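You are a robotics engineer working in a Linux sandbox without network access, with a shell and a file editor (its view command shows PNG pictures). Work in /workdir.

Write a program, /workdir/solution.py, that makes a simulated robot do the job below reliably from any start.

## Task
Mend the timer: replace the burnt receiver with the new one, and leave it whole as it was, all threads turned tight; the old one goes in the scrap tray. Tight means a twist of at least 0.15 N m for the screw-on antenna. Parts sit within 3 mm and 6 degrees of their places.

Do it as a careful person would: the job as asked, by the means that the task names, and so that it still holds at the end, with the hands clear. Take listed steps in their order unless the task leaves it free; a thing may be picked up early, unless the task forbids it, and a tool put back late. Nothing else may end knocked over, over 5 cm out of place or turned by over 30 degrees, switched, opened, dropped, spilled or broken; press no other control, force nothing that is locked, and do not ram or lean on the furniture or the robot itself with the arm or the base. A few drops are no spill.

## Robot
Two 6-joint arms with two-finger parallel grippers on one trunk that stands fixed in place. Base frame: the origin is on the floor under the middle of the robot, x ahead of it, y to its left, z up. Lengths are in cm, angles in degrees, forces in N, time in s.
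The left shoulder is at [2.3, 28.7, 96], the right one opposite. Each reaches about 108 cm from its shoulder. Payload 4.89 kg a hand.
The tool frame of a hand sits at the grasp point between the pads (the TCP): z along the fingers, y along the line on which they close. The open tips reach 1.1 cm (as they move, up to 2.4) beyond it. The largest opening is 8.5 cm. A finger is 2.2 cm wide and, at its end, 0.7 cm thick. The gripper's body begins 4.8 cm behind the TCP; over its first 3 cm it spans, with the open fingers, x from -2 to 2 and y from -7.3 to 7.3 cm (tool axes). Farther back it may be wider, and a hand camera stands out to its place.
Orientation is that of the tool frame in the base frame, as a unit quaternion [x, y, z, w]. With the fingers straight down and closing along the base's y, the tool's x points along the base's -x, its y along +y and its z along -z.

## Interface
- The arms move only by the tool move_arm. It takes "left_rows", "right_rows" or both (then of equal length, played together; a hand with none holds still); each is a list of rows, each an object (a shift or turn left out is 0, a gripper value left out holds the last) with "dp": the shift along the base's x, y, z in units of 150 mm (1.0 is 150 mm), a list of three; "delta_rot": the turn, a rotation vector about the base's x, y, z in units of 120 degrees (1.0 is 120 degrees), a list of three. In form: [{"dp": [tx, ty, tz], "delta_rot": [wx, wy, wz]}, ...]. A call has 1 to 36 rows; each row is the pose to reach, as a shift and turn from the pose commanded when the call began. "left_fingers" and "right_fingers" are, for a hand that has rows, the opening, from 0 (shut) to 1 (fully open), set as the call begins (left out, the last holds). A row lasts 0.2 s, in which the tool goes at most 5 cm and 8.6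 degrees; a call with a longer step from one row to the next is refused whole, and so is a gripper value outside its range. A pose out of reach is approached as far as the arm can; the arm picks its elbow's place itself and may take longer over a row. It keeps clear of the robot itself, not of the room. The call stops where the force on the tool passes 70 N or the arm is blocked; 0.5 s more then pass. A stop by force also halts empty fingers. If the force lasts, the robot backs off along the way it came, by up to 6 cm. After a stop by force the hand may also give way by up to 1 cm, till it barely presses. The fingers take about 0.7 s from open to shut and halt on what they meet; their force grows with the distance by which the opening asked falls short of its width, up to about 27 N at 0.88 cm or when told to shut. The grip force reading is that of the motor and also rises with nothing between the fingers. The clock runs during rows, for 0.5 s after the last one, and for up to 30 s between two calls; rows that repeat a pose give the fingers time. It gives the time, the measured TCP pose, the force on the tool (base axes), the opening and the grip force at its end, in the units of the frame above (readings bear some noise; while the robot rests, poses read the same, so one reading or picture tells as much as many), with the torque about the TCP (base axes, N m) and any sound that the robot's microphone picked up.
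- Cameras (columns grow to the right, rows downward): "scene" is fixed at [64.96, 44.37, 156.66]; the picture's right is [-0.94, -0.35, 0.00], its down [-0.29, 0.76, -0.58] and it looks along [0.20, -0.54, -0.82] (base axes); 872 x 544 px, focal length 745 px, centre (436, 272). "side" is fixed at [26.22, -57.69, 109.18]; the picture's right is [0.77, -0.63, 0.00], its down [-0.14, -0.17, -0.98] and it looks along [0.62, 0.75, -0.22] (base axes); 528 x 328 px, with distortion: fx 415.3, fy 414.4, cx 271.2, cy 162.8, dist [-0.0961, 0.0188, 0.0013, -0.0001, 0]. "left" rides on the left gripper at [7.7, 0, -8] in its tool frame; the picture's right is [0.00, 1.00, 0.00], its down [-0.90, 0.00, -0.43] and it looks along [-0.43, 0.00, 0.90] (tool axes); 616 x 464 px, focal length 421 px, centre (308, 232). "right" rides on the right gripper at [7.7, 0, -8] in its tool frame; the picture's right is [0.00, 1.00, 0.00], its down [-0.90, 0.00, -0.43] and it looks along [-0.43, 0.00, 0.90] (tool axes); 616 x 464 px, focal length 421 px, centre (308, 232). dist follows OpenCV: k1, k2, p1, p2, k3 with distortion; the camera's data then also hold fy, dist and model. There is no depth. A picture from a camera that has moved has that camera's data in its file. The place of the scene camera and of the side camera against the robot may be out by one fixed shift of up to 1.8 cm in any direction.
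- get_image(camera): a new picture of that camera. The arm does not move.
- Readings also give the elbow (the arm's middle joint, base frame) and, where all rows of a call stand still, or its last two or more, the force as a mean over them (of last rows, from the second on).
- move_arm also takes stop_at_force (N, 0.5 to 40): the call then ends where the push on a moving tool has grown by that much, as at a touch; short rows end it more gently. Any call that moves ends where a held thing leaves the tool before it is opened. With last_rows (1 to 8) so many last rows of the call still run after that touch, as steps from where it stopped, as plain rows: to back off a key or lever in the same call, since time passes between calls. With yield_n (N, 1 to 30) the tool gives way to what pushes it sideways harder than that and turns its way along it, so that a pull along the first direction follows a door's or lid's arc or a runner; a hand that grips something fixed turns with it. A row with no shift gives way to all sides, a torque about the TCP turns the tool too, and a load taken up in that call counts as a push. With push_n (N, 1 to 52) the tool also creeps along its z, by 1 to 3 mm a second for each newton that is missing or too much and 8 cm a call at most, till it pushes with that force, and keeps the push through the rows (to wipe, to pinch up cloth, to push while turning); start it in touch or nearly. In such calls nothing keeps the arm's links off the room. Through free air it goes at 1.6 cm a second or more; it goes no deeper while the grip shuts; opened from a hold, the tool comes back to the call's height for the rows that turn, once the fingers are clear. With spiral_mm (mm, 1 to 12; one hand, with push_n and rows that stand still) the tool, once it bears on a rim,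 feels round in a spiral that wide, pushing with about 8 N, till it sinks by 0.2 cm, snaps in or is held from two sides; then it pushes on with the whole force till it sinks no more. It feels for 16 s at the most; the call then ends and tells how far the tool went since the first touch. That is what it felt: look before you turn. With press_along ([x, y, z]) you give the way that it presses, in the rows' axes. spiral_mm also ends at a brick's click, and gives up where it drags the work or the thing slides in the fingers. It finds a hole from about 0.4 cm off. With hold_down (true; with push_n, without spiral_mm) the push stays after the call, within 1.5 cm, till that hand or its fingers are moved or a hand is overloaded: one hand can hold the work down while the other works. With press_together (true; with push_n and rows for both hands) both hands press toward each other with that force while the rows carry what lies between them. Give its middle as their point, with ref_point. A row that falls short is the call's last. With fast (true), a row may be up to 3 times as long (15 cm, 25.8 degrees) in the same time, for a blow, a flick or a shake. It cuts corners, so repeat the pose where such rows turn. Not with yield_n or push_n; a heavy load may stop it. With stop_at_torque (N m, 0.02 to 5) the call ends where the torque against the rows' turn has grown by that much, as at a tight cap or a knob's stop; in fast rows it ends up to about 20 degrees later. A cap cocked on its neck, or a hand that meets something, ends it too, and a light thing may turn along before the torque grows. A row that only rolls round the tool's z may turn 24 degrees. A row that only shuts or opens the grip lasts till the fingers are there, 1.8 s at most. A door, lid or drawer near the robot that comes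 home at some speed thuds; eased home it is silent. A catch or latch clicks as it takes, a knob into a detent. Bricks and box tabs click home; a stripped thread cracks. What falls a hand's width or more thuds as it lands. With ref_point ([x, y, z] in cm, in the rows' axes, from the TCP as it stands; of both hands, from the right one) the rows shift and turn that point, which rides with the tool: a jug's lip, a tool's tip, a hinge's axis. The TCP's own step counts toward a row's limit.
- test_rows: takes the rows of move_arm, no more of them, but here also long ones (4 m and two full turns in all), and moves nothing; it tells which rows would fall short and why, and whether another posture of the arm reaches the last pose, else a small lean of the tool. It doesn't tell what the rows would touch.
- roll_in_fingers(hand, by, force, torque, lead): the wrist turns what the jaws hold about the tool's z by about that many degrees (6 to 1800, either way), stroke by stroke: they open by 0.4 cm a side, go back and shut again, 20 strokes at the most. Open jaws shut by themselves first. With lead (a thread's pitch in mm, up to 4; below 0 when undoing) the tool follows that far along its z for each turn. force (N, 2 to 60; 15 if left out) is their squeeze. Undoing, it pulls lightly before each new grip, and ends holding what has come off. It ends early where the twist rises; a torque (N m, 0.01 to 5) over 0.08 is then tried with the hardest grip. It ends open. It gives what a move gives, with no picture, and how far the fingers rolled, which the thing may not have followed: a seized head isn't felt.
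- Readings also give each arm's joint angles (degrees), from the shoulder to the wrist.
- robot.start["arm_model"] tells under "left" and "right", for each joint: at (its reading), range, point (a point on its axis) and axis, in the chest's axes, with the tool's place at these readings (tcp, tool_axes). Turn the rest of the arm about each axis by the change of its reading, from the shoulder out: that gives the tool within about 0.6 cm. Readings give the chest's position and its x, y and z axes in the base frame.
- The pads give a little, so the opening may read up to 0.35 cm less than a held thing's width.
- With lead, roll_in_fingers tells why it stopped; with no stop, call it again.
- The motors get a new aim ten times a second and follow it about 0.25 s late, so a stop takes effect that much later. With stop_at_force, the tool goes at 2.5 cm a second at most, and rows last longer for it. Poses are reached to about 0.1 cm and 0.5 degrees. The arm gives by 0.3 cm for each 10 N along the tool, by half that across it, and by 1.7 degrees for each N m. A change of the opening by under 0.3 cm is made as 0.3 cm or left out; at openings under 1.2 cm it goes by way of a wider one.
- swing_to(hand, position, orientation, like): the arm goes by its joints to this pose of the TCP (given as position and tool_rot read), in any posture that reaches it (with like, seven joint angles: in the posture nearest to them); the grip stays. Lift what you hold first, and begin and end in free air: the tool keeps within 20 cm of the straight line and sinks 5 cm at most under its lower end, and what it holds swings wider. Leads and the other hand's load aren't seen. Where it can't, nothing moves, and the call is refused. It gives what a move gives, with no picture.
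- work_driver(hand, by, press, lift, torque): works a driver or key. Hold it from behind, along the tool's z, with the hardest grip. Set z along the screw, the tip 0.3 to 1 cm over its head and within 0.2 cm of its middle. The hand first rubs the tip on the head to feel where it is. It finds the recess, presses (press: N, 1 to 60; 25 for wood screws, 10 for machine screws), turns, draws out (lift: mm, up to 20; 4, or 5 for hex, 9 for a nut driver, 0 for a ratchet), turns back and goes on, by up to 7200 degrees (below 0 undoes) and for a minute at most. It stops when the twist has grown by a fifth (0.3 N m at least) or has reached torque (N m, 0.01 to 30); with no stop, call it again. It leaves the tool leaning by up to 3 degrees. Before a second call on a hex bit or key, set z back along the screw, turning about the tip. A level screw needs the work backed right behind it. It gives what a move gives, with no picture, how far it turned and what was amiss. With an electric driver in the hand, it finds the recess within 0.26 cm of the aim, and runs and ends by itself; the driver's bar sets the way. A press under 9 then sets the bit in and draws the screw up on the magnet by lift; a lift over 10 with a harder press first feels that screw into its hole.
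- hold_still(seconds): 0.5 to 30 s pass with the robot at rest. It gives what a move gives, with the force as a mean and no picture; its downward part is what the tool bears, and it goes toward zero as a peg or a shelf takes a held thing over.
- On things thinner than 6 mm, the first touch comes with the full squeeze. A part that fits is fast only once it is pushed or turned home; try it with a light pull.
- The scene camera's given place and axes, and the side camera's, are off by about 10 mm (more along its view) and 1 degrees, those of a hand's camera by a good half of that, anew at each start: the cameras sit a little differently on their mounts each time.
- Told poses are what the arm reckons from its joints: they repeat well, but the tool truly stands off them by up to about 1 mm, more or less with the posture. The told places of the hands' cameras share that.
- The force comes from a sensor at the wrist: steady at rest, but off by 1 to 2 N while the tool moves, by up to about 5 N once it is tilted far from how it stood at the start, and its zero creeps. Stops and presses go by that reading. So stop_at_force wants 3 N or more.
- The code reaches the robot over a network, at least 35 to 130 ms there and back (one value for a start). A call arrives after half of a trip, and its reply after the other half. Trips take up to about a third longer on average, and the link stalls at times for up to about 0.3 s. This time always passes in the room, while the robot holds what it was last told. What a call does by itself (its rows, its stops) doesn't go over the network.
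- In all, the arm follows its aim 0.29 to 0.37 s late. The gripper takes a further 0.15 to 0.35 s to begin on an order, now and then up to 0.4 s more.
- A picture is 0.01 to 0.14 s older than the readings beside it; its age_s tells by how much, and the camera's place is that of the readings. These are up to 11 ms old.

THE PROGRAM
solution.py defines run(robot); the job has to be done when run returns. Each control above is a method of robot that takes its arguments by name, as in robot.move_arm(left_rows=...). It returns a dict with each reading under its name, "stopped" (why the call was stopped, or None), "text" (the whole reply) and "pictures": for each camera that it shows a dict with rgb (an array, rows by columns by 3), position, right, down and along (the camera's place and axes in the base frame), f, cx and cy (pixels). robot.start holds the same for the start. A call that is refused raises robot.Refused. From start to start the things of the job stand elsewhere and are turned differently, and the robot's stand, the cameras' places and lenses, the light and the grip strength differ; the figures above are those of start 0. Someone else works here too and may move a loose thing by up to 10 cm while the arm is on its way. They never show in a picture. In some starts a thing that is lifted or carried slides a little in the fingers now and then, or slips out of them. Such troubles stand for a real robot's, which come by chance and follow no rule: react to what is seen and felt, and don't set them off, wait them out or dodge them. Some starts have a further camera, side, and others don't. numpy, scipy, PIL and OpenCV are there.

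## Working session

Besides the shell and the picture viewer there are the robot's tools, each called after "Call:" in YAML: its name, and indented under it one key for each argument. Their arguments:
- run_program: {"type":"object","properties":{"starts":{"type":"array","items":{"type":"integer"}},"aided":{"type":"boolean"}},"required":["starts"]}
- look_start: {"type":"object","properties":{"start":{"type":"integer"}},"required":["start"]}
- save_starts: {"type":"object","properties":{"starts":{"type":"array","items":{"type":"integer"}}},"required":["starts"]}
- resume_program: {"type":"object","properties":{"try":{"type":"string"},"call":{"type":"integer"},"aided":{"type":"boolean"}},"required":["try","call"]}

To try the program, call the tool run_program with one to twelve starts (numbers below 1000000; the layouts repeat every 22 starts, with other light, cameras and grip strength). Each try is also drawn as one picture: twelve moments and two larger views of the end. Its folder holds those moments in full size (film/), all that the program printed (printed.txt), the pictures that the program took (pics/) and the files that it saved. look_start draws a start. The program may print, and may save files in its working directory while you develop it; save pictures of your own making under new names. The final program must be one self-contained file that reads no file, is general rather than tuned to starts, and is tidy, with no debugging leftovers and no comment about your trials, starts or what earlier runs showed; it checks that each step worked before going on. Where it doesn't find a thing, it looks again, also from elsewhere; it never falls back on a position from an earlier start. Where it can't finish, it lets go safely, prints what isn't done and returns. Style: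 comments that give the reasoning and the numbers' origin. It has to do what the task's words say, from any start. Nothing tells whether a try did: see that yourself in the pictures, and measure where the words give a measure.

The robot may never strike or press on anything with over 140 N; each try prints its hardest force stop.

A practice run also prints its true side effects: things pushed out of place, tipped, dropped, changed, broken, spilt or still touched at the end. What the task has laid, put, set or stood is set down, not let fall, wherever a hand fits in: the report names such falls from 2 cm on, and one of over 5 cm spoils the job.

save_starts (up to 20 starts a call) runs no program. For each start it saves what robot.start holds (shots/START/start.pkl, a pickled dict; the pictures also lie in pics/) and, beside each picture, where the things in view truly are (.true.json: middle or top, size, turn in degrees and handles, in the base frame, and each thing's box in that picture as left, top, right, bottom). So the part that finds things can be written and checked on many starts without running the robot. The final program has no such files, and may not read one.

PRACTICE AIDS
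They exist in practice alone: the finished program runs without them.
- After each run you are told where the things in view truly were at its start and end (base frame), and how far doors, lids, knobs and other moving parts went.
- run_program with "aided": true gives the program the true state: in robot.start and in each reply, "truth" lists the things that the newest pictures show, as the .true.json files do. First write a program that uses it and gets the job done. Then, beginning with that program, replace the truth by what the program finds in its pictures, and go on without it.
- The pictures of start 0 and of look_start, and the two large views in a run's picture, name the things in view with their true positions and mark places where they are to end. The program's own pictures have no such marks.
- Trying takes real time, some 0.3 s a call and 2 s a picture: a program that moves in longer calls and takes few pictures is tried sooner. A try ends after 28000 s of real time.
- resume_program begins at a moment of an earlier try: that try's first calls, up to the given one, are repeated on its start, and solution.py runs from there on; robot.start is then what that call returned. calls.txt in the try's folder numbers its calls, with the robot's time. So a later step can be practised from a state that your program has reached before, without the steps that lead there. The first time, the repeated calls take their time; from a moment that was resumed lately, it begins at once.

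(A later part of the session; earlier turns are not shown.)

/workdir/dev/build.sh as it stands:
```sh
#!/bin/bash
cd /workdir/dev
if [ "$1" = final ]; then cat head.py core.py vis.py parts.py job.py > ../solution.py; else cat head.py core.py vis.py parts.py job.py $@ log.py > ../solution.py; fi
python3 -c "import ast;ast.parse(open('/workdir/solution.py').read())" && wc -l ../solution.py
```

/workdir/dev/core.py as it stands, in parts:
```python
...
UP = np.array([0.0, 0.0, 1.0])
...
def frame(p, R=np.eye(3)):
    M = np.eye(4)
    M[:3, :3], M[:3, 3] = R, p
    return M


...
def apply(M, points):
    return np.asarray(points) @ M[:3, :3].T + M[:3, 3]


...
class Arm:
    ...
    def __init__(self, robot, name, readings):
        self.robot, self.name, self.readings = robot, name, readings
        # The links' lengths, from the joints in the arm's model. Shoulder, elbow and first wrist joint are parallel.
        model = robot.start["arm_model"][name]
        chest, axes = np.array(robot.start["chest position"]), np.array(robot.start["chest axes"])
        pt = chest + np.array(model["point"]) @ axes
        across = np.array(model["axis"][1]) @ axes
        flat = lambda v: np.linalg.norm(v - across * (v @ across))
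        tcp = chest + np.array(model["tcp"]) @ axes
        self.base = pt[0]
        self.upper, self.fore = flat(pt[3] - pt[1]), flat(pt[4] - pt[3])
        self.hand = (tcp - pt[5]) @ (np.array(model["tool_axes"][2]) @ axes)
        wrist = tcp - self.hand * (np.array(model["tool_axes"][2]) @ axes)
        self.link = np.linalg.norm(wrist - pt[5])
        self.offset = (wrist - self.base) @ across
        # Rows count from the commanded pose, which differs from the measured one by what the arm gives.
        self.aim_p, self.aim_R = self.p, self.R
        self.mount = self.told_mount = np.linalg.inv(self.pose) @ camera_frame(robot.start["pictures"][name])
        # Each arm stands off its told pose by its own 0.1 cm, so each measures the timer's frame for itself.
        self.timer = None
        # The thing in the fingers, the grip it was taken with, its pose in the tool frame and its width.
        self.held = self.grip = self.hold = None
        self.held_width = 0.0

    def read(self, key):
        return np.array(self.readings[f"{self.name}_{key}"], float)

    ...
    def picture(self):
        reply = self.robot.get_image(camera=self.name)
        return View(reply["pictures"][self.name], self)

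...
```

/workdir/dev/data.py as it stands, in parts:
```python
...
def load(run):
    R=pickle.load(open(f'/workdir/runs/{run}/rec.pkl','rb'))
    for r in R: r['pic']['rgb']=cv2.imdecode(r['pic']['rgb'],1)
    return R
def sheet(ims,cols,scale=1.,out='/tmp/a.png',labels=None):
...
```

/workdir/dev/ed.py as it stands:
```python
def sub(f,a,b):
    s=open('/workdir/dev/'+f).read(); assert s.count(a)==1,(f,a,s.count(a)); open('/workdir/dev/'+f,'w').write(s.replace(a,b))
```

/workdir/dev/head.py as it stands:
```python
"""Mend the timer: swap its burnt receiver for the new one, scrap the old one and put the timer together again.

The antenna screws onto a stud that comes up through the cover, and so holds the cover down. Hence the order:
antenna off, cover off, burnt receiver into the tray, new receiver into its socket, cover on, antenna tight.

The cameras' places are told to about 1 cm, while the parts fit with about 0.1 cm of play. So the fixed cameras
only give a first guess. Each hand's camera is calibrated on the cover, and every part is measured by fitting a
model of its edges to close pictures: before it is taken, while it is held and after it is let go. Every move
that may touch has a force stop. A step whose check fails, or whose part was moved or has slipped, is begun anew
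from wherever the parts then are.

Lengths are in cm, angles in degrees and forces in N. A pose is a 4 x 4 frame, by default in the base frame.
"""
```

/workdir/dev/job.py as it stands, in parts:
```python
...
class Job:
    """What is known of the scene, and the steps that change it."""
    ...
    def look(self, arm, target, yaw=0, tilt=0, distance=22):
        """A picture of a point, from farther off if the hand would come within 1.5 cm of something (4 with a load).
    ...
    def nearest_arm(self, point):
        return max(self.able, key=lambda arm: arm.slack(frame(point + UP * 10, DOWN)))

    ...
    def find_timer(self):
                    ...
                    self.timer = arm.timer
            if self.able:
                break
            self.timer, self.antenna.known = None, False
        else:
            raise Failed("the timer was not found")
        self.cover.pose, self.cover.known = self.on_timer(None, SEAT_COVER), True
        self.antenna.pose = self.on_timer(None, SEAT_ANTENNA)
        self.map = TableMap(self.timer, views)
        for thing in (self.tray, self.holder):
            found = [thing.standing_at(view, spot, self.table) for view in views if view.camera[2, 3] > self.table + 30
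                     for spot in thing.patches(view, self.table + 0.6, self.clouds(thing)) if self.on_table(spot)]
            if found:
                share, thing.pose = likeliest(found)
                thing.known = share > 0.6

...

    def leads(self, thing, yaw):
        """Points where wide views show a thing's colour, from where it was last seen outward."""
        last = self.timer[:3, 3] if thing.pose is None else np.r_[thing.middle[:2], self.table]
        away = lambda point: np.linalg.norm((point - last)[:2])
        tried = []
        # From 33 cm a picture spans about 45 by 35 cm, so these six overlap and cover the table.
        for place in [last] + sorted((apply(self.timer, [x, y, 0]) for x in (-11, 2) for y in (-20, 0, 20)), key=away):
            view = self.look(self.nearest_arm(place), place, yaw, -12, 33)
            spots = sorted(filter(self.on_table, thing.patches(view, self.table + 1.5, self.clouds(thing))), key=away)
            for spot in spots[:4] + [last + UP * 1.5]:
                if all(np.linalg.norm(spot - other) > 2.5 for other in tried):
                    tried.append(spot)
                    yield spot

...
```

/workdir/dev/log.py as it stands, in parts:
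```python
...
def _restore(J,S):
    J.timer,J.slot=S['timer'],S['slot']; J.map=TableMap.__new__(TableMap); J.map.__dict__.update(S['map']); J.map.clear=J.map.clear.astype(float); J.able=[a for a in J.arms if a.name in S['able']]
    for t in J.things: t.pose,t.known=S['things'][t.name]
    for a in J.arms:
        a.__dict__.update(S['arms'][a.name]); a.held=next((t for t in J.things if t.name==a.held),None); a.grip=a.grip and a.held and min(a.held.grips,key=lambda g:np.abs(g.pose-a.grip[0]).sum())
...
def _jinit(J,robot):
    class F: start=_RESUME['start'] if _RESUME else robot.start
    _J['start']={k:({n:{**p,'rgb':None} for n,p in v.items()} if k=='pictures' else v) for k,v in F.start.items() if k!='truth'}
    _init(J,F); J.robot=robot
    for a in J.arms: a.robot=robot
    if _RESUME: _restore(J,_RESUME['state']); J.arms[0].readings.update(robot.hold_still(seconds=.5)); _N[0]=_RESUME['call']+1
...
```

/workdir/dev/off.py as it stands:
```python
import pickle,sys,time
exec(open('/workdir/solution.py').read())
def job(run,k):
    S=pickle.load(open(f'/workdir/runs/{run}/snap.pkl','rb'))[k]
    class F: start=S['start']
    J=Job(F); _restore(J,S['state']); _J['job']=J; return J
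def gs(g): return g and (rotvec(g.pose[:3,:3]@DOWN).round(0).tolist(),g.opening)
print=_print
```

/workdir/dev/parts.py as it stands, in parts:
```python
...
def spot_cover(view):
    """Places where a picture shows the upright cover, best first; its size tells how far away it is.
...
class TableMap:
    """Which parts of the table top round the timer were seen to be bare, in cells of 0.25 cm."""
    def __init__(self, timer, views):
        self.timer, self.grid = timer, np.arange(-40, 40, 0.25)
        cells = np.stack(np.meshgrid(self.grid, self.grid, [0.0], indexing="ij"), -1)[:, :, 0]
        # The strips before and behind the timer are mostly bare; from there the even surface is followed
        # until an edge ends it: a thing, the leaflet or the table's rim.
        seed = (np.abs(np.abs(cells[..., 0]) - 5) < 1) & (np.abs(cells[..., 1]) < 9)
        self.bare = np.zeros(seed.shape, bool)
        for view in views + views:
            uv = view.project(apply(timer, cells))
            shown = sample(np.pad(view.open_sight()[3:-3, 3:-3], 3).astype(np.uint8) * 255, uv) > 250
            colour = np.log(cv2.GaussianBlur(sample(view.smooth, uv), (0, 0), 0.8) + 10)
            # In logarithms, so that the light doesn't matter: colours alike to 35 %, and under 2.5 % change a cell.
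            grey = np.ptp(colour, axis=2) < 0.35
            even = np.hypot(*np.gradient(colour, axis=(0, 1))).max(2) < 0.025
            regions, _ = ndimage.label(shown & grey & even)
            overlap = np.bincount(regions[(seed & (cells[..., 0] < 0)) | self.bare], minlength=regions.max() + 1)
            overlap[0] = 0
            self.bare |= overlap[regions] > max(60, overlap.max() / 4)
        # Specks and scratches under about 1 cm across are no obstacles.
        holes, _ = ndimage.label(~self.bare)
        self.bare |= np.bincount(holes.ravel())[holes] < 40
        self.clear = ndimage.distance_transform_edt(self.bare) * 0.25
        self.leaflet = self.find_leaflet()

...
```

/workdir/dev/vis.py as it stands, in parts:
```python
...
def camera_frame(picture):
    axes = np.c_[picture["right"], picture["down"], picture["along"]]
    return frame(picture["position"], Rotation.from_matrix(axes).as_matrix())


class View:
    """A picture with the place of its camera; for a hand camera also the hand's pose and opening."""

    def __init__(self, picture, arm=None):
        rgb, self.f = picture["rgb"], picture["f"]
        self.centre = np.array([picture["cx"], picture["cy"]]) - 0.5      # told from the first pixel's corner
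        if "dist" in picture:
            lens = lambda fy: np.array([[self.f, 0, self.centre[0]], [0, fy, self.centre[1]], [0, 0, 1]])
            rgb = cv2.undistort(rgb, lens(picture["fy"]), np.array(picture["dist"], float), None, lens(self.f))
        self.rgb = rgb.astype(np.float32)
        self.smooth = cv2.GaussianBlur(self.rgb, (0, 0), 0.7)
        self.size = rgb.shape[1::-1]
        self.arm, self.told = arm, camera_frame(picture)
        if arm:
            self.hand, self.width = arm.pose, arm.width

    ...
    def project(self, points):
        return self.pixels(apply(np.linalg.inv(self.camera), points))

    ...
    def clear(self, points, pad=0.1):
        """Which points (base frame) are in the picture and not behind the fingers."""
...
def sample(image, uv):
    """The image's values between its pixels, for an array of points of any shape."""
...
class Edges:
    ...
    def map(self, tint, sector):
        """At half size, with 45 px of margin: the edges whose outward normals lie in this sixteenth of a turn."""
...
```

Call:
save_starts:
  starts: [110,111,112,113,114,115,116,117,118,119,120,121,122,123,124,125,126,127,128,129]

```text
shots/110: start.pkl, pics/000_scene.true.json, pics/000_right.true.json, pics/000_left.true.json, pics/000_side.true.json
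shots/111: start.pkl, pics/000_scene.true.json, pics/000_right.true.json, pics/000_left.true.json, pics/000_side.true.json
shots/112: start.pkl, pics/000_scene.true.json, pics/000_right.true.json, pics/000_left.true.json, pics/000_side.true.json
shots/113: start.pkl, pics/000_scene.true.json, pics/000_right.true.json, pics/000_left.true.json, pics/000_side.true.json
shots/114: start.pkl, pics/000_scene.true.json, pics/000_right.true.json, pics/000_left.true.json, pics/000_side.true.json
shots/115: start.pkl, pics/000_scene.true.json, pics/000_right.true.json, pics/000_left.true.json, pics/000_side.true.json
shots/116: start.pkl, pics/000_scene.true.json, pics/000_right.true.json, pics/000_left.true.json, pics/000_side.true.json
shots/117: start.pkl, pics/000_scene.true.json, pics/000_right.true.json, pics/000_left.true.json, pics/000_side.true.json
shots/118: start.pkl, pics/000_scene.true.json, pics/000_right.true.json, pics/000_left.true.json, pics/000_side.true.json
shots/119: start.pkl, pics/000_scene.true.json, pics/000_right.true.json, pics/000_left.true.json, pics/000_side.true.json
shots/120: start.pkl, pics/000_scene.true.json, pics/000_right.true.json, pics/000_left.true.json, pics/000_side.true.json
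shots/121: start.pkl, pics/000_scene.true.json, pics/000_right.true.json, pics/000_left.true.json, pics/000_side.true.json
shots/122: start.pkl, pics/000_scene.true.json, pics/000_right.true.json, pics/000_left.true.json, pics/000_side.true.json
shots/123: start.pkl, pics/000_scene.true.json, pics/000_right.true.json, pics/000_left.true.json, pics/000_side.true.json
shots/124: start.pkl, pics/000_scene.true.json, pics/000_right.true.json, pics/000_left.true.json, pics/000_side.true.json
shots/125: start.pkl, pics/000_scene.true.json, pics/000_right.true.json, pics/000_left.true.json, pics/000_side.true.json
shots/126: start.pkl, pics/000_scene.true.json, pics/000_right.true.json, pics/000_left.true.json, pics/000_side.true.json
shots/127: start.pkl, pics/000_scene.true.json, pics/000_right.true.json, pics/000_left.true.json, pics/000_side.true.json
shots/128: start.pkl, pics/000_scene.true.json, pics/000_right.true.json, pics/000_left.true.json, pics/000_side.true.json
shots/129: start.pkl, pics/000_scene.true.json, pics/000_right.true.json, pics/000_left.true.json, pics/000_side.true.json
```

Call:
save_starts:
  starts: [10130,10131,10132,10133,10134,10135,10136,10137,10138,10139,10140,10141,10142,10143,10144,10145,10146,10147,10148,10149]

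```text
shots/10130: start.pkl, pics/000_scene.true.json, pics/000_right.true.json, pics/000_left.true.json, pics/000_side.true.json
shots/10131: start.pkl, pics/000_scene.true.json, pics/000_right.true.json, pics/000_left.true.json, pics/000_side.true.json
shots/10132: start.pkl, pics/000_scene.true.json, pics/000_right.true.json, pics/000_left.true.json, pics/000_side.true.json
shots/10133: start.pkl, pics/000_scene.true.json, pics/000_right.true.json, pics/000_left.true.json, pics/000_side.true.json
shots/10134: start.pkl, pics/000_scene.true.json, pics/000_right.true.json, pics/000_left.true.json, pics/000_side.true.json
shots/10135: start.pkl, pics/000_scene.true.json, pics/000_right.true.json, pics/000_left.true.json, pics/000_side.true.json
shots/10136: start.pkl, pics/000_scene.true.json, pics/000_right.true.json, pics/000_left.true.json, pics/000_side.true.json
shots/10137: start.pkl, pics/000_scene.true.json, pics/000_right.true.json, pics/000_left.true.json, pics/000_side.true.json
shots/10138: start.pkl, pics/000_scene.true.json, pics/000_right.true.json, pics/000_left.true.json, pics/000_side.true.json
shots/10139: start.pkl, pics/000_scene.true.json, pics/000_right.true.json, pics/000_left.true.json, pics/000_side.true.json
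shots/10140: start.pkl, pics/000_scene.true.json, pics/000_right.true.json, pics/000_left.true.json, pics/000_side.true.json
shots/10141: start.pkl, pics/000_scene.true.json, pics/000_right.true.json, pics/000_left.true.json, pics/000_side.true.json
shots/10142: start.pkl, pics/000_scene.true.json, pics/000_right.true.json, pics/000_left.true.json, pics/000_side.true.json
shots/10143: start.pkl, pics/000_scene.true.json, pics/000_right.true.json, pics/000_left.true.json, pics/000_side.true.json
shots/10144: start.pkl, pics/000_scene.true.json, pics/000_right.true.json, pics/000_left.true.json, pics/000_side.true.json
shots/10145: start.pkl, pics/000_scene.true.json, pics/000_right.true.json, pics/000_left.true.json, pics/000_side.true.json
shots/10146: start.pkl, pics/000_scene.true.json, pics/000_right.true.json, pics/000_left.true.json, pics/000_side.true.json
shots/10147: start.pkl, pics/000_scene.true.json, pics/000_right.true.json, pics/000_left.true.json, pics/000_side.true.json
shots/10148: start.pkl, pics/000_scene.true.json, pics/000_right.true.json, pics/000_left.true.json, pics/000_side.true.json
shots/10149: start.pkl, pics/000_scene.true.json, pics/000_right.true.json, pics/000_left.true.json, pics/000_side.true.json
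```

```bash
cd /workdir; python3 dev/cast.py | tail -21
```

```text
225
left 225
   r-b [-0.32 -0.25 -0.21 -0.13 -0.05  0.01  0.46] ['544103', '229764', '1003'] ['82', '10132', '28813']
   g [-0.12 -0.05 -0.04 -0.02 -0.01  0.    0.01] ['28813', '23', '10'] ['1003', '22', '11']
   val [111.7  114.92 126.65 145.89 174.34 189.27 215.71] ['87', '15', '5001'] ['402993', '55', '10142']
   noise [0.6  0.66 0.73 1.18 1.92 2.15 2.27] ['11', '64', '304012'] ['207', '113', '83']
right 225
   r-b [-0.33 -0.23 -0.19 -0.11 -0.03  0.02  0.06] ['218', '31007', '86'] ['1517', '768843', '18']
   g [-0.08 -0.05 -0.04 -0.02 -0.    0.01  0.03] ['8', '20', '846632'] ['10147', '889015', '202']
   val [101.27 105.65 117.04 131.84 155.87 165.63 202.86] ['889015', '94', '115'] ['204', '109', '217']
   noise [0.62 0.67 0.71 1.09 1.79 2.03 2.07] ['167002', '115', '12'] ['3', '81234', '821904']
scene 225
   r-b [-0.3  -0.21 -0.16 -0.09 -0.01  0.03  0.08] ['73195', '76', '20'] ['25', '10130', '687745']
   g [-0.05 -0.04 -0.03 -0.02  0.    0.01  0.01] ['68', '114', '200'] ['29', '17', '55']
   val [109.41 125.27 136.42 157.44 182.11 196.81 206.62] ['304012', '13', '129'] ['250007', '116', '3041']
   noise [0.68 0.7  0.8  1.22 2.03 2.24 2.35] ['28812', '57', '209'] ['9', '40404', '80']
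side 225
   r-b [-0.26 -0.22 -0.15 -0.08 -0.02  0.02  0.06] ['687745', '463025', '480009'] ['10136', '59', '10132']
   g [-0.06 -0.04 -0.03 -0.02  0.    0.01  0.02] ['110', '73195', '463025'] ['4', '64', '61']
   val [ 91.25 125.83 142.92 160.48 186.28 199.54 210.43] ['218', '59', '220'] ['55', '33', '75']
   noise [0.78 0.85 0.93 1.43 2.24 2.58 2.77] ['28814', '200', '25'] ['9', '202', '116']
```

```bash
cd /workdir/dev; for f in head core vis parts job; do cp $f.py ${f}_v7.py; done; cp ../solution.py solution_v7.py
grep -n "def camera_frame" *.py | grep -v _v; grep -n "class TableMap" *.py | grep -v _v; cat data.py; cat ed.py
cat > e_v8.py <<'E'
from ed import sub
sub('core.py','''        self.mount = self.told_mount = np.linalg.inv(self.pose) @ camera_frame(robot.start["pictures"][name])
''','''        picture = robot.start["pictures"][name]
        self.mount = self.told_mount = np.linalg.inv(self.pose) @ camera_frame(picture)
        self.gains = white_balance(picture["rgb"])       # later pictures may be filled by the orange cover
''')
sub('vis.py','''class View:
''','''def white_balance(rgb):
    """Gains that undo a camera's colour cast. Most of the room is a grey with an eighth more blue than red."""
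    colours = np.log(cv2.blur(rgb, (5, 5)).reshape(-1, 3) + 1.0)
    return np.float32([0.945, 0.99, 1.065] / np.exp(np.median(colours - colours.mean(1, keepdims=True), 0)))


class View:
''')
sub('vis.py','''        self.rgb = rgb.astype(np.float32)
''','''        self.rgb = rgb * (arm.gains if arm else white_balance(rgb))
''')
E
python3 e_v8.py && ./build.sh
```

```text
vis.py:105:def camera_frame(picture):
parts.py:193:class TableMap:
import pickle, cv2, numpy as np
def load(run):
    R=pickle.load(open(f'/workdir/runs/{run}/rec.pkl','rb'))
    for r in R: r['pic']['rgb']=cv2.imdecode(r['pic']['rgb'],1)
    return R
def sheet(ims,cols,scale=1.,out='/tmp/a.png',labels=None):
    ims=[cv2.resize(np.ascontiguousarray(i),None,fx=scale,fy=scale,interpolation=cv2.INTER_CUBIC if scale>1 else cv2.INTER_AREA) for i in ims]
    ims=[np.dstack([i]*3) if i.ndim==2 else i for i in ims]
    h=max(i.shape[0] for i in ims); w=max(i.shape[1] for i in ims)
    W=np.zeros((h*((len(ims)+cols-1)//cols),w*cols,3),np.uint8)
    for k,i in enumerate(ims):
        i=i.copy()
        if labels: cv2.putText(i,str(labels[k]),(3,14),0,.5,(255,255,0),1)
        W[(k//cols)*h:(k//cols)*h+i.shape[0],(k%cols)*w:(k%cols)*w+i.shape[1]]=i
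    cv2.imwrite(out,W[...,::-1])
if __name__=='__main__':
    import sys
    R=load(sys.argv[1]); ks=[int(k) for k in sys.argv[4:]]
    sheet([R[k]['pic']['rgb'] for k in ks],int(sys.argv[2]),float(sys.argv[3]),labels=[f"{k} {R[k]['tag']}" for k in ks])
def sub(f,a,b):
    s=open('/workdir/dev/'+f).read(); assert s.count(a)==1,(f,a,s.count(a)); open('/workdir/dev/'+f,'w').write(s.replace(a,b))
1932 ../solution.py
```

```bash
cd /workdir/dev; cat > wb.py <<'E'
# offline: the table map of a run from its saved pictures, with and without white balance
exec(open('/workdir/dev/off.py').read())
import glob,os,json
from PIL import Image
from multiprocessing import Pool
from data import sheet
cv2.setNumThreads(1)
def start_of(run):
    s=run.split('start')[-1]; d=f'/workdir/runs/{run}'
    if os.path.exists(d+'/snap.pkl'):
        S=pickle.load(open(d+'/snap.pkl','rb'))[0]['start']
        for n,p in S['pictures'].items(): p['rgb']=np.array(Image.open(f'{d}/pics/000_{n}.png').convert('RGB'))
        return S
    return pickle.load(open(f'/workdir/shots/{s}/start.pkl','rb'))
def views_of(run,J,n):
    V=[]
    for f in sorted(glob.glob(f'/workdir/runs/{run}/pics/*.png')):
        b=os.path.basename(f)
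        if b[:3]=='000' or int(b[:3])>n: continue
        p=json.load(open(f[:-3]+'json')); p['rgb']=np.array(Image.open(f).convert('RGB')); A=next(a for a in J.arms if a.name in b)
        v=View(p,A); v.hand=v.told@np.linalg.inv(A.told_mount); v.width=8.5; V.append(v)
    return V
if __name__=='__main__':
    run=sys.argv[1]
    class F: start=start_of(run)
    J=Job(F); ims=[]
    for wb in (0,1):
        A=J.arms[0]; A.gains=white_balance(F.start['pictures']['left']['rgb']) if wb else np.ones(3,np.float32)
        V=views_of(run,J,20); print(A.gains)
        M=TableMap(frame([87.5,15,74]),V); print(M.bare.sum()/16,M.leaflet)
        ims+=[np.clip(V[0].rgb,0,255).astype(np.uint8),cv2.resize(M.bare.astype(np.uint8)*255,(464,464))]
    sheet(ims,4,.7)
E
python3 wb.py 034_start28813
```

```text
[1. 1. 1.]
0.0 (0.0, np.float64(39.75), np.float64(-40.0), np.float64(39.75))
[0.72 1.08 1.29]
2169.0625 (np.float64(0.13632714803282597), np.float64(15.235104293289071), np.float64(-18.560000000000002), np.float64(27.560000000000002))
```

View /tmp/a.png

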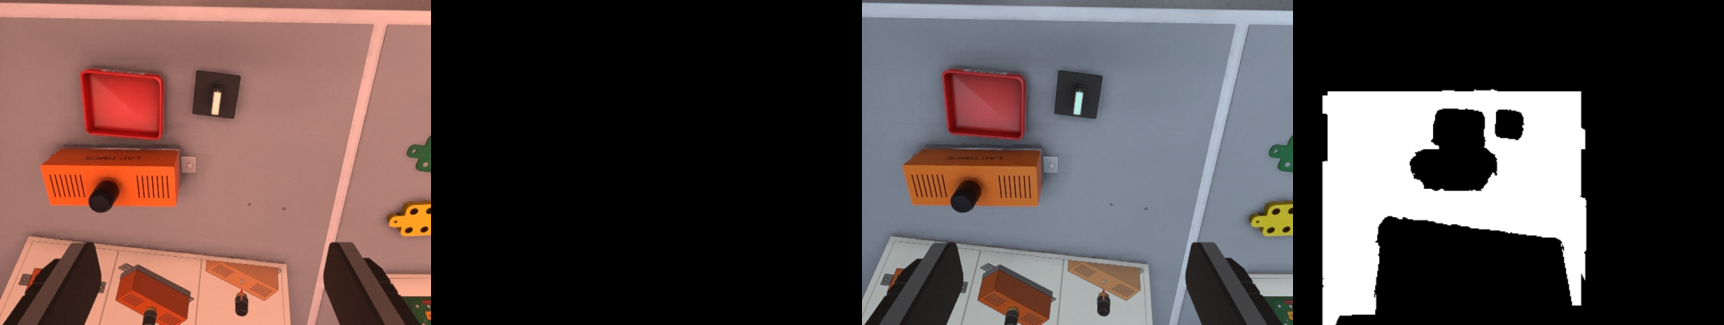

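```bash
cd /workdir/dev; cat > e_v8b.py <<'E'
from ed import sub
sub('parts.py','''        # The strips before and behind the timer are mostly bare; from there the even surface is followed
        # until an edge ends it: a thing, the leaflet or the table's rim.
        seed = (np.abs(np.abs(cells[..., 0]) - 5) < 1) & (np.abs(cells[..., 1]) < 9)
''','''        # A strip before the timer, twice as long as tray and holder together, is mostly bare; from there the even
        # surface is followed until an edge ends it: a thing, the leaflet or the table's rim.
        seed = (np.abs(cells[..., 0] + 5) < 1) & (np.abs(cells[..., 1]) < 15)
''')
sub('parts.py','''regions[(seed & (cells[..., 0] < 0)) | self.bare]''','''regions[seed | self.bare]''')
sub('job.py','''        self.map = TableMap(self.timer, views)
''','''        self.map = TableMap(self.timer, views)
        if self.map.clear.max() < 8:                     # too little bare table for the parts: look again
            views += [self.overlook(place) for place in self.districts()]
            self.map = TableMap(self.timer, views)
''')
sub('job.py','''    def leads(self, thing, yaw):
''','''    def districts(self):
        """From 33 cm a picture spans about 45 by 35 cm, so pictures of these six places overlap and cover the table."""
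        return [apply(self.timer, [x, y, 0]) for x in (-11, 2) for y in (-20, 0, 20)]

    def overlook(self, place, yaw=0):
        return self.look(self.nearest_arm(place), place, yaw, -12, 33)

    def leads(self, thing, yaw):
''')
sub('job.py','''        # From 33 cm a picture spans about 45 by 35 cm, so these six overlap and cover the table.
        for place in [last] + sorted((apply(self.timer, [x, y, 0]) for x in (-11, 2) for y in (-20, 0, 20)), key=away):
            view = self.look(self.nearest_arm(place), place, yaw, -12, 33)
''','''        for place in [last] + sorted(self.districts(), key=away):
            view = self.overlook(place, yaw)
''')
sub('log.py',"{**p,'rgb':None}","{**p,'rgb':p['rgb'][::4,::4].copy()}")
E
python3 e_v8b.py && ./build.sh; awk 'length>120' head.py core.py vis.py parts.py job.py
cat > wb2.py <<'E'
exec(open('/workdir/dev/wb.py').read().split("if __name__")[0])
from data import load
def one(run):
    class F: start=start_of(run)
    S=pickle.load(open(f'/workdir/runs/{run}/snap.pkl','rb'))
    S=[s for s in S if s['step']=='antenna_off'][0]['state']
    J=Job(F); _restore(J,S); old=J.map; V=[]; tab=[]
    for r in load(run):
        if r['tag']=='find_timer':
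            A=next(a for a in J.arms if a.name==r['hand'])
            if A in J.able:
                v=View(r['pic'],A); v.hand,v.width=frame(r['p'],r['R']),r['w']; V.append(v)
    M=TableMap(J.timer,V)
    for v in V[:1]+V[-1:]:
        i,j=np.nonzero(M.clear>2); uv=v.project(apply(J.timer,np.c_[M.grid[i],M.grid[j],0*i])); ok=v.clear(apply(J.timer,np.c_[M.grid[i],M.grid[j],0*i]))
        c=np.log(np.median(sample(v.smooth,uv[ok]),0)); tab.append(c-c.mean())
    return f"{run} old {old.bare.sum()/16:.0f} new {M.bare.sum()/16:.0f} only-new {(M.bare&~old.bare).sum()/16:.0f} only-old {(~M.bare&old.bare).sum()/16:.0f} clr {M.clear.max():.1f} leaf {np.array(M.leaflet)-old.leaflet} {tab[0]} {tab[1]}"
runs=[os.path.basename(d) for p in sys.argv[1:] for d in sorted(glob.glob('/workdir/runs/'+p))]
with Pool(os.cpu_count()) as P:
    for o in P.imap(one,runs): print(o,flush=True)
E
python3 wb2.py '030_*' '031_*'
```

```text
1941 ../solution.py
030_start61 old 2151 new 2151 only-new 0 only-old 0 clr 10.9 leaf [0. 0. 0. 0.] [-0.06 -0.01  0.07] [-0.08 -0.02  0.09]
030_start83 old 2190 new 2190 only-new 0 only-old 0 clr 11.1 leaf [0. 0. 0. 0.] [-0.06 -0.01  0.07] [-0.06 -0.01  0.08]
030_start84 old 1952 new 1952 only-new 0 only-old 0 clr 11.0 leaf [-0.    0.   -0.01  0.01] [-0.06 -0.01  0.07] [-0.07 -0.01  0.08]
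030_start88 old 2035 new 2035 only-new 0 only-old 0 clr 10.6 leaf [0. 0. 0. 0.] [-0.06 -0.01  0.07] [-0.07 -0.01  0.09]
030_start89 old 2052 new 2052 only-new 0 only-old 0 clr 9.5 leaf [-0.    0.   -0.25 -0.  ] [-0.06 -0.01  0.07] [-0.06 -0.01  0.07]
030_start90 old 1753 new 1753 only-new 0 only-old 0 clr 7.4 leaf [0. 0. 0. 0.] [-0.08 -0.01  0.09] [-0.08 -0.01  0.09]
030_start91 old 1985 new 1985 only-new 0 only-old 0 clr 7.8 leaf [-0.  0.  0.  0.] [-0.06 -0.01  0.07] [-0.07 -0.01  0.09]
030_start92 old 1921 new 1921 only-new 0 only-old 0 clr 10.2 leaf [0. 0. 0. 0.] [-0.06 -0.01  0.07] [-0.06 -0.02  0.07]
030_start94 old 1713 new 1713 only-new 0 only-old 0 clr 10.2 leaf [0. 0. 0. 0.] [-0.08 -0.01  0.09] [-0.09 -0.01  0.1 ]
030_start95 old 1986 new 1986 only-new 0 only-old 0 clr 11.0 leaf [0. 0. 0. 0.] [-0.06 -0.01  0.07] [-0.07 -0.01  0.08]
030_start96 old 1873 new 1873 only-new 0 only-old 0 clr 10.5 leaf [0. 0. 0. 0.] [-0.08 -0.01  0.09] [-0.08 -0.02  0.1 ]
030_start97 old 1717 new 1717 only-new 0 only-old 0 clr 9.0 leaf [0. 0. 0. 0.] [-0.07 -0.01  0.08] [-0.09 -0.01  0.1 ]
031_start100 old 2152 new 2152 only-new 0 only-old 0 clr 11.0 leaf [0. 0. 0. 0.] [-0.06 -0.01  0.07] [-0.08 -0.01  0.09]
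031_start101 old 1834 new 1834 only-new 0 only-old 0 clr 9.6 leaf [0. 0. 0. 0.] [-0.08 -0.01  0.09] [-0.08 -0.02  0.1 ]
031_start102 old 1627 new 1627 only-new 0 only-old 0 clr 10.8 leaf [0. 0. 0. 0.] [-0.07 -0.01  0.08] [-0.08 -0.01  0.09]
031_start103 old 1949 new 1949 only-new 0 only-old 0 clr 11.0 leaf [0. 0. 0. 0.] [-0.06 -0.01  0.07] [-0.06 -0.01  0.08]
031_start104 old 1773 new 1773 only-new 0 only-old 0 clr 8.4 leaf [0. 0. 0. 0.] [-0.07 -0.01  0.08] [-0.07 -0.01  0.08]
031_start105 old 2188 new 2188 only-new 0 only-old 0 clr 11.0 leaf [0. 0. 0. 0.] [-0.06 -0.01  0.07] [-0.07 -0.01  0.08]
031_start106 old 1902 new 1902 only-new 0 only-old 0 clr 11.0 leaf [0. 0. 0. 0.] [-0.07 -0.01  0.08] [-0.08 -0.01  0.09]
031_start107 old 1841 new 1846 only-new 5 only-old 0 clr 8.5 leaf [-0.  0.  0.  0.] [-0.08 -0.01  0.09] [-0.08 -0.01  0.09]
031_start108 old 1805 new 1804 only-new 0 only-old 0 clr 9.8 leaf [ 0.    0.   -0.45 -0.01] [-0.07 -0.01  0.08] [-0.07 -0.01  0.09]
031_start109 old 1823 new 1823 only-new 0 only-old 0 clr 9.2 leaf [ 0.   -0.    0.48  0.01] [-0.06 -0.01  0.07] [-0.06 -0.01  0.08]
031_start98 old 1875 new 1875 only-new 0 only-old 0 clr 10.6 leaf [0. 0. 0. 0.] [-0.06 -0.01  0.07] [-0.06 -0.01  0.08]
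031_start99 old 2228 new 2228 only-new 0 only-old 0 clr 10.7 leaf [0. 0. 0. 0.] [-0.06 -0.01  0.07] [-0.07 -0.01  0.08]
```

```bash
cd /workdir/dev; python3 - <<'E'
from ed import sub
sub('job.py','''        if self.map.clear.max() < 8:                     # too little bare table for the parts: look again
''','''        if self.map.clear.max() < 6.5:                   # less bare table than the cover and the fingers need
''')
E
./build.sh; cat > sp.py <<'E'
exec(open('/workdir/dev/off.py').read())
import glob,os,json
from multiprocessing import Pool
cv2.setNumThreads(1)
def one(d):
    S=pickle.load(open(d+'/start.pkl','rb')); T=[t for f in glob.glob(d+'/pics/*.true.json') for t in (lambda j:j if isinstance(j,list) else j.get('things',[]))(json.load(open(f))) if t['name']=='timer cover' and 'centre' in t]
    if not T: return d,None
    c=np.array(T[0]['centre']); out=[]
    for n in ('scene','side'):
        g=spot_cover(View(S['pictures'][n])) if n in S['pictures'] else []
        out.append(np.linalg.norm(apply(g[0],UP*2.6)-c) if g else np.inf)
    return d,out
with Pool(os.cpu_count()) as P: R=P.map(one,sorted(glob.glob('/workdir/shots/*')))
print(len(R),[d for d,o in R if o is None]); R=[(os.path.basename(d),o) for d,o in R if o]
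E=np.array([o for _,o in R])
for k in (0,1): print(np.percentile(np.minimum(E[:,k],99),[50,90,95,98]),[(s,int(s)%22,round(o[k],1)) for s,o in R if o[k]>5][:30])
E
time python3 sp.py
```

```text
1941 ../solution.py
123 []
[ 2.16  3.82  4.14 14.45] [('117', 7, np.float64(21.6)), ('268890', 6, inf), ('361204', 8, inf), ('821904', 6, np.float64(5.3))]
[ 2.17  5.59 11.99 40.29] [('10135', 15, np.float64(5.4)), ('110', 0, np.float64(8.3)), ('114', 4, inf), ('118', 8, np.float64(7.7)), ('12', 12, np.float64(13.1)), ('124', 14, np.float64(16.6)), ('14', 14, np.float64(12.0)), ('20', 20, np.float64(5.6)), ('28812', 14, np.float64(5.9)), ('28813', 15, np.float64(55.8)), ('304012', 16, np.float64(8.1)), ('327768', 12, np.float64(5.0)), ('384417', 11, inf), ('648017', 7, np.float64(20.5)), ('703018', 8, np.float64(5.4)), ('862271', 3, np.float64(11.7))]
real	1m9.869s
user	2m10.293s
sys	0m2.590s
```

```bash
cd /workdir/dev; python3 - <<'E'
from data import *
from PIL import Image
ims=[np.array(Image.open(f'/workdir/shots/{s}/pics/000_{c}.png').convert('RGB').resize((500,312))) for c in ('scene','side') for s in (117,268890,361204)]
sheet(ims,3,1.)
E
```

```text
(no output)
```

View /tmp/a.png

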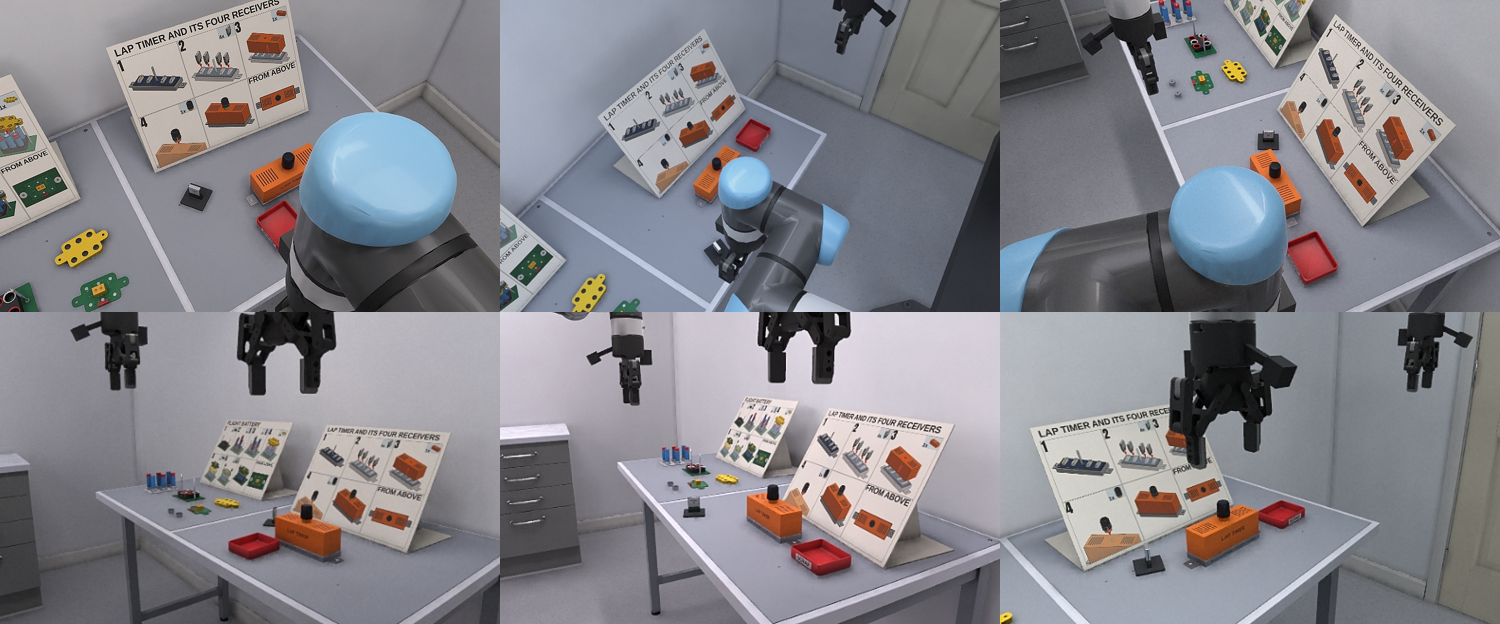

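```bash
cd /workdir/dev; cat > h_noside.py <<'E'


_cg=Job.cover_guesses
def _nos(J):
    J.robot.start['pictures'].pop('side',None); return _cg(J)
Job.cover_guesses=_nos
E
./build.sh h_noside.py
```

```text
1947 ../solution.py
```

Call:
run_program:
  starts: [28813,117,268890,361204,889015,10142,821904,304012,544103,402993,113,124]
  aided: true

```text
start 28813: the program ran to its end; ended at 402 s after 220 calls; force stops 0; side effects: none; picture: runs/041_start28813/film.png
truly, at the start (base frame, cm): timer cover middle [87.5, 15.0, 78.0], turned -90.0 degrees; receiver middle [77.5, 27.8, 76.7], turned -96.0 degrees; screw-on antenna middle [87.5, 15.0, 82.6], turned -90.0 degrees; scrap tray top [78.7, 16.3, 74.4], turned -94.0 degrees; card holder middle [77.5, 27.8, 74.7], turned -96.0 degrees
truly, at the end (base frame, cm): timer cover middle [87.4, 15.0, 78.0], turned -90.0 degrees; receiver middle [87.5, 12.4, 78.1], turned -90.0 degrees; screw-on antenna middle [87.5, 15.0, 82.6], turned -19.0 degrees; burnt receiver middle [78.6, 14.8, 74.8], turned -96.0 degrees; scrap tray top [78.7, 16.3, 74.4], turned -94.0 degrees
[] ['The timer is mended.']

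start 117: the program ran to its end; ended at 452 s after 232 calls; force stops 0; side effects: none; picture: runs/041_start117/film.png
truly, at the start (base frame, cm): timer cover middle [82.5, 5.0, 78.0], turned -90.0 degrees; receiver middle [89.6, 24.5, 76.7], turned -53.0 degrees; screw-on antenna middle [82.5, 5.0, 82.6], turned -90.0 degrees; scrap tray top [72.8, 12.1, 74.4], turned -176.0 degrees
truly, at the end (base frame, cm): timer cover middle [82.5, 5.0, 78.0], turned -90.0 degrees; receiver middle [82.5, 2.4, 78.1], turned -89.0 degrees; screw-on antenna middle [82.5, 5.0, 82.6], turned -12.0 degrees; burnt receiver middle [71.7, 11.7, 74.8], turned -130.0 degrees; scrap tray top [72.8, 12.1, 74.4], turned -176.0 degrees
[] ['The timer is mended.']

start 268890: the program ran to its end; ended at 435 s after 227 calls; force stops 0; side effects: none; picture: runs/041_start268890/film.png
truly, at the start (base frame, cm): timer cover middle [82.5, 5.0, 78.0], turned -90.0 degrees; receiver middle [69.9, 23.9, 76.7], turned -111.0 degrees; screw-on antenna middle [82.5, 5.0, 82.6], turned -90.0 degrees; scrap tray top [82.0, -14.0, 74.4], turned -90.0 degrees; card holder middle [69.9, 23.9, 74.7], turned -111.0 degrees; knurled nut middle [72.0, 47.7, 74.6], turned -90.0 degrees; knurled nut middle [72.0, 53.3, 74.6], turned -90.0 degrees; contact board middle [80.5, 50.5, 74.8], turned -96.0 degrees; scrap tray middle [82.0, -14.0, 75.2], turned -90.0 degrees
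truly, at the end (base frame, cm): timer cover middle [82.6, 5.0, 78.0], turned -90.0 degrees; receiver middle [82.5, 2.4, 78.1], turned -90.0 degrees; screw-on antenna middle [82.5, 5.0, 82.6], turned -12.0 degrees; burnt receiver middle [82.4, -13.2, 74.8], turned -117.0 degrees; scrap tray top [82.0, -14.0, 74.4], turned -90.0 degrees; knurled nut middle [72.0, 47.7, 74.6], turned -90.0 degrees; knurled nut middle [72.0, 53.3, 74.6], turned -90.0 degrees
[] ['The timer is mended.']

start 361204: the program ran to its end; ended at 441 s after 231 calls; force stops 0; side effects: none; picture: runs/041_start361204/film.png
truly, at the start (base frame, cm): timer cover middle [87.5, 0.0, 78.0], turned -90.0 degrees; receiver middle [93.3, 15.3, 76.7], turned -115.0 degrees; screw-on antenna middle [87.5, 0.0, 82.6], turned -90.0 degrees; scrap tray top [87.0, -19.0, 74.4], turned -90.0 degrees; knurled nut middle [77.0, 42.7, 74.6], turned -90.0 degrees; card holder middle [93.3, 15.3, 74.7], turned -115.0 degrees; knurled nut middle [77.0, 48.3, 74.6], turned -90.0 degrees; contact board middle [85.5, 45.5, 74.8], turned -96.0 degrees; scrap tray middle [87.0, -19.0, 75.2], turned -90.0 degrees
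truly, at the end (base frame, cm): timer cover middle [87.5, 0.0, 78.0], turned -90.0 degrees; receiver middle [87.5, -2.6, 78.1], turned -90.0 degrees; screw-on antenna middle [87.5, 0.0, 82.6], turned -13.0 degrees; burnt receiver middle [87.0, -20.2, 74.8], turned -92.0 degrees; scrap tray top [87.0, -19.0, 74.4], turned -90.0 degrees
[] ['The timer is mended.']

start 889015: the program ran to its end; ended at 451 s after 235 calls; force stops 0; side effects: none; picture: runs/041_start889015/film.png
truly, at the start (base frame, cm): timer cover middle [82.5, 5.0, 78.0], turned -90.0 degrees; receiver middle [92.5, 25.6, 76.7], turned -99.0 degrees; screw-on antenna middle [82.5, 5.0, 82.6], turned -90.0 degrees; scrap tray top [82.0, -14.0, 74.4], turned -90.0 degrees; knurled nut middle [72.0, 47.7, 74.6], turned -90.0 degrees; knurled nut middle [72.0, 53.3, 74.6], turned -90.0 degrees
truly, at the end (base frame, cm): timer cover middle [82.5, 5.0, 78.0], turned -90.0 degrees; receiver middle [82.5, 2.4, 78.1], turned -90.0 degrees; screw-on antenna middle [82.5, 5.0, 82.6], turned -18.0 degrees; burnt receiver middle [81.0, -15.7, 74.8], turned -121.0 degrees; scrap tray top [82.0, -14.0, 74.4], turned -90.0 degrees; knurled nut middle [72.0, 47.7, 74.6], turned -90.0 degrees
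['track Astray the cover is not where it was share 0.12'] ['The timer is mended.']

start 10142: the program ran to its end; ended at 448 s after 226 calls; force stops 0; side effects: none; picture: runs/041_start10142/film.png
truly, at the start (base frame, cm): timer cover middle [82.5, 0.0, 78.0], turned -90.0 degrees; receiver middle [74.1, 18.4, 76.7], turned -75.0 degrees; screw-on antenna middle [82.5, 0.0, 82.6], turned -90.0 degrees; scrap tray top [82.0, -19.0, 74.4], turned -90.0 degrees; knurled nut middle [72.0, 42.7, 74.6], turned -90.0 degrees; card holder middle [74.1, 18.4, 74.7], turned -75.0 degrees; knurled nut middle [72.0, 48.3, 74.6], turned -90.0 degrees; contact board middle [80.5, 45.5, 74.8], turned -96.0 degrees; cell spacer middle [91.0, 45.5, 74.6], turned -86.0 degrees
truly, at the end (base frame, cm): timer cover middle [82.5, 0.0, 78.0], turned -90.0 degrees; receiver middle [82.5, -2.6, 78.1], turned -89.0 degrees; screw-on antenna middle [82.5, 0.0, 82.6], turned -10.0 degrees; burnt receiver middle [81.8, -19.2, 74.8], turned -121.0 degrees; scrap tray top [82.0, -19.0, 74.4], turned -90.0 degrees
[] ['The timer is mended.']

start 821904: the program ran to its end; ended at 418 s after 225 calls; force stops 0; side effects: none; picture: runs/041_start821904/film.png
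truly, at the start (base frame, cm): timer cover middle [82.5, 5.0, 78.0], turned -90.0 degrees; receiver middle [69.9, 23.9, 76.7], turned -111.0 degrees; screw-on antenna middle [82.5, 5.0, 82.6], turned -90.0 degrees; scrap tray top [82.0, -14.0, 74.4], turned -90.0 degrees; scrap tray middle [82.0, -14.0, 75.2], turned -90.0 degrees; card holder middle [69.9, 23.9, 74.7], turned -111.0 degrees
truly, at the end (base frame, cm): timer cover middle [82.5, 5.0, 78.0], turned -90.0 degrees; receiver middle [82.5, 2.4, 78.1], turned -90.0 degrees; screw-on antenna middle [82.5, 5.0, 82.6], turned -14.0 degrees; burnt receiver middle [83.0, -12.4, 74.8], turned -117.0 degrees; scrap tray top [82.0, -14.0, 74.4], turned -90.0 degrees
[] ['The timer is mended.']

start 304012: the program ran to its end; ended at 449 s after 227 calls; force stops 0; side effects: none; picture: runs/041_start304012/film.png
truly, at the start (base frame, cm): timer cover middle [77.5, 10.0, 78.0], turned -90.0 degrees; receiver middle [70.0, 21.1, 76.7], turned -89.0 degrees; screw-on antenna middle [77.5, 10.0, 82.6], turned -90.0 degrees; scrap tray top [77.0, -9.0, 74.4], turned -90.0 degrees; knurled nut middle [67.0, 52.7, 74.6], turned -90.0 degrees; contact board middle [75.5, 55.5, 74.8], turned -96.0 degrees; knurled nut middle [67.0, 58.3, 74.6], turned -90.0 degrees; card holder middle [70.0, 21.1, 74.7], turned -89.0 degrees; cell spacer middle [86.0, 55.5, 74.6], turned -86.0 degrees; scrap tray middle [77.0, -9.0, 75.2], turned -90.0 degrees
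truly, at the end (base frame, cm): timer cover middle [77.5, 9.9, 78.0], turned -90.0 degrees; receiver middle [77.5, 7.4, 78.1], turned -89.0 degrees; screw-on antenna middle [77.5, 10.0, 82.6], turned -15.0 degrees; burnt receiver middle [76.5, -10.0, 74.8], turned -158.0 degrees; scrap tray top [77.0, -9.0, 74.4], turned -90.0 degrees; knurled nut middle [67.0, 52.7, 74.6], turned -90.0 degrees; knurled nut middle [67.0, 58.3, 74.6], turned -90.0 degrees
[] ['The timer is mended.']

start 544103: the program ran to its end; ended at 468 s after 242 calls; force stops 0; side effects: none; picture: runs/041_start544103/film.png
truly, at the start (base frame, cm): timer cover middle [87.5, 5.0, 78.0], turned -90.0 degrees; receiver middle [77.6, 16.1, 76.7], turned -85.0 degrees; screw-on antenna middle [87.5, 5.0, 82.6], turned -90.0 degrees; scrap tray top [87.0, -14.0, 74.4], turned -90.0 degrees; knurled nut middle [77.0, 47.7, 74.6], turned -90.0 degrees; card holder middle [77.6, 16.1, 74.7], turned -85.0 degrees; knurled nut middle [77.0, 53.3, 74.6], turned -90.0 degrees; contact board middle [85.5, 50.5, 74.8], turned -96.0 degrees; scrap tray middle [87.0, -14.0, 75.2], turned -90.0 degrees
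truly, at the end (base frame, cm): timer cover middle [87.5, 4.9, 78.0], turned -90.0 degrees; receiver middle [87.5, 2.4, 78.1], turned -90.0 degrees; screw-on antenna middle [87.5, 5.0, 82.6], turned -20.0 degrees; burnt receiver middle [87.5, -13.2, 74.8], turned -130.0 degrees; scrap tray top [87.0, -14.0, 74.4], turned -90.0 degrees
['track Astray the cover is not where it was share 0.00'] ['The timer is mended.']

start 402993: the program ran to its end; ended at 428 s after 225 calls; force stops 0; side effects: none; picture: runs/041_start402993/film.png
truly, at the start (base frame, cm): timer cover middle [82.5, 10.0, 78.0], turned -90.0 degrees; receiver middle [83.9, 30.6, 76.7], turned -82.0 degrees; screw-on antenna middle [82.5, 10.0, 82.6], turned -90.0 degrees; scrap tray top [82.0, -9.0, 74.4], turned -90.0 degrees; card holder middle [83.9, 30.6, 74.7], turned -82.0 degrees; knurled nut middle [72.0, 52.7, 74.6], turned -90.0 degrees; scrap tray middle [82.0, -9.0, 75.2], turned -90.0 degrees
truly, at the end (base frame, cm): timer cover middle [82.5, 10.0, 78.0], turned -90.0 degrees; receiver middle [82.5, 7.4, 78.1], turned -90.0 degrees; screw-on antenna middle [82.5, 10.0, 82.6], turned -12.0 degrees; burnt receiver middle [81.0, -10.6, 74.8], turned -120.0 degrees; scrap tray top [82.0, -9.0, 74.4], turned -90.0 degrees
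[] ['The timer is mended.']

start 113: the program ran to its end; ended at 428 s after 226 calls; force stops 0; side effects: none; picture: runs/041_start113/film.png
truly, at the start (base frame, cm): timer cover middle [82.5, 10.0, 78.0], turned -90.0 degrees; receiver middle [82.4, 26.2, 76.7], turned -94.0 degrees; screw-on antenna middle [82.5, 10.0, 82.6], turned -90.0 degrees; scrap tray top [78.3, -4.8, 74.4], turned 158.0 degrees; card holder middle [82.4, 26.2, 74.7], turned -94.0 degrees; knurled nut middle [72.0, 52.7, 74.6], turned -90.0 degrees
truly, at the end (base frame, cm): timer cover middle [82.6, 10.0, 78.0], turned -90.0 degrees; receiver middle [82.5, 7.4, 78.1], turned -90.0 degrees; screw-on antenna middle [82.5, 10.0, 82.6], turned -23.0 degrees; burnt receiver middle [77.5, -6.3, 74.8], turned -106.0 degrees; scrap tray top [78.3, -4.8, 74.4], turned 158.0 degrees
[] ['The timer is mended.']

start 124: the program ran to its end; ended at 461 s after 230 calls; force stops 0; side effects: none; picture: runs/041_start124/film.png
truly, at the start (base frame, cm): timer cover middle [69.0, -47.7, 78.0], turned -135.0 degrees; receiver middle [73.4, -32.3, 76.7], turned -129.0 degrees; screw-on antenna middle [69.0, -47.7, 82.6], turned -135.0 degrees; scrap tray top [59.6, -42.3, 74.4], turned 92.0 degrees; lap timer leaflet middle [78.2, -61.7, 87.3], turned -129.0 degrees; scrap tray middle [59.6, -42.3, 75.2], turned 92.0 degrees
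truly, at the end (base frame, cm): timer cover middle [69.0, -47.7, 78.0], turned -135.0 degrees; receiver middle [67.1, -49.5, 78.1], turned -135.0 degrees; screw-on antenna middle [69.0, -47.7, 82.6], turned -108.0 degrees; burnt receiver middle [60.2, -41.3, 74.8], turned -115.0 degrees; scrap tray top [59.6, -42.3, 74.4], turned 92.0 degrees; scrap tray middle [59.6, -42.3, 75.2], turned 92.0 degrees
['put Astray the cover slipped out share 0.00'] ['The timer is mended.']
```

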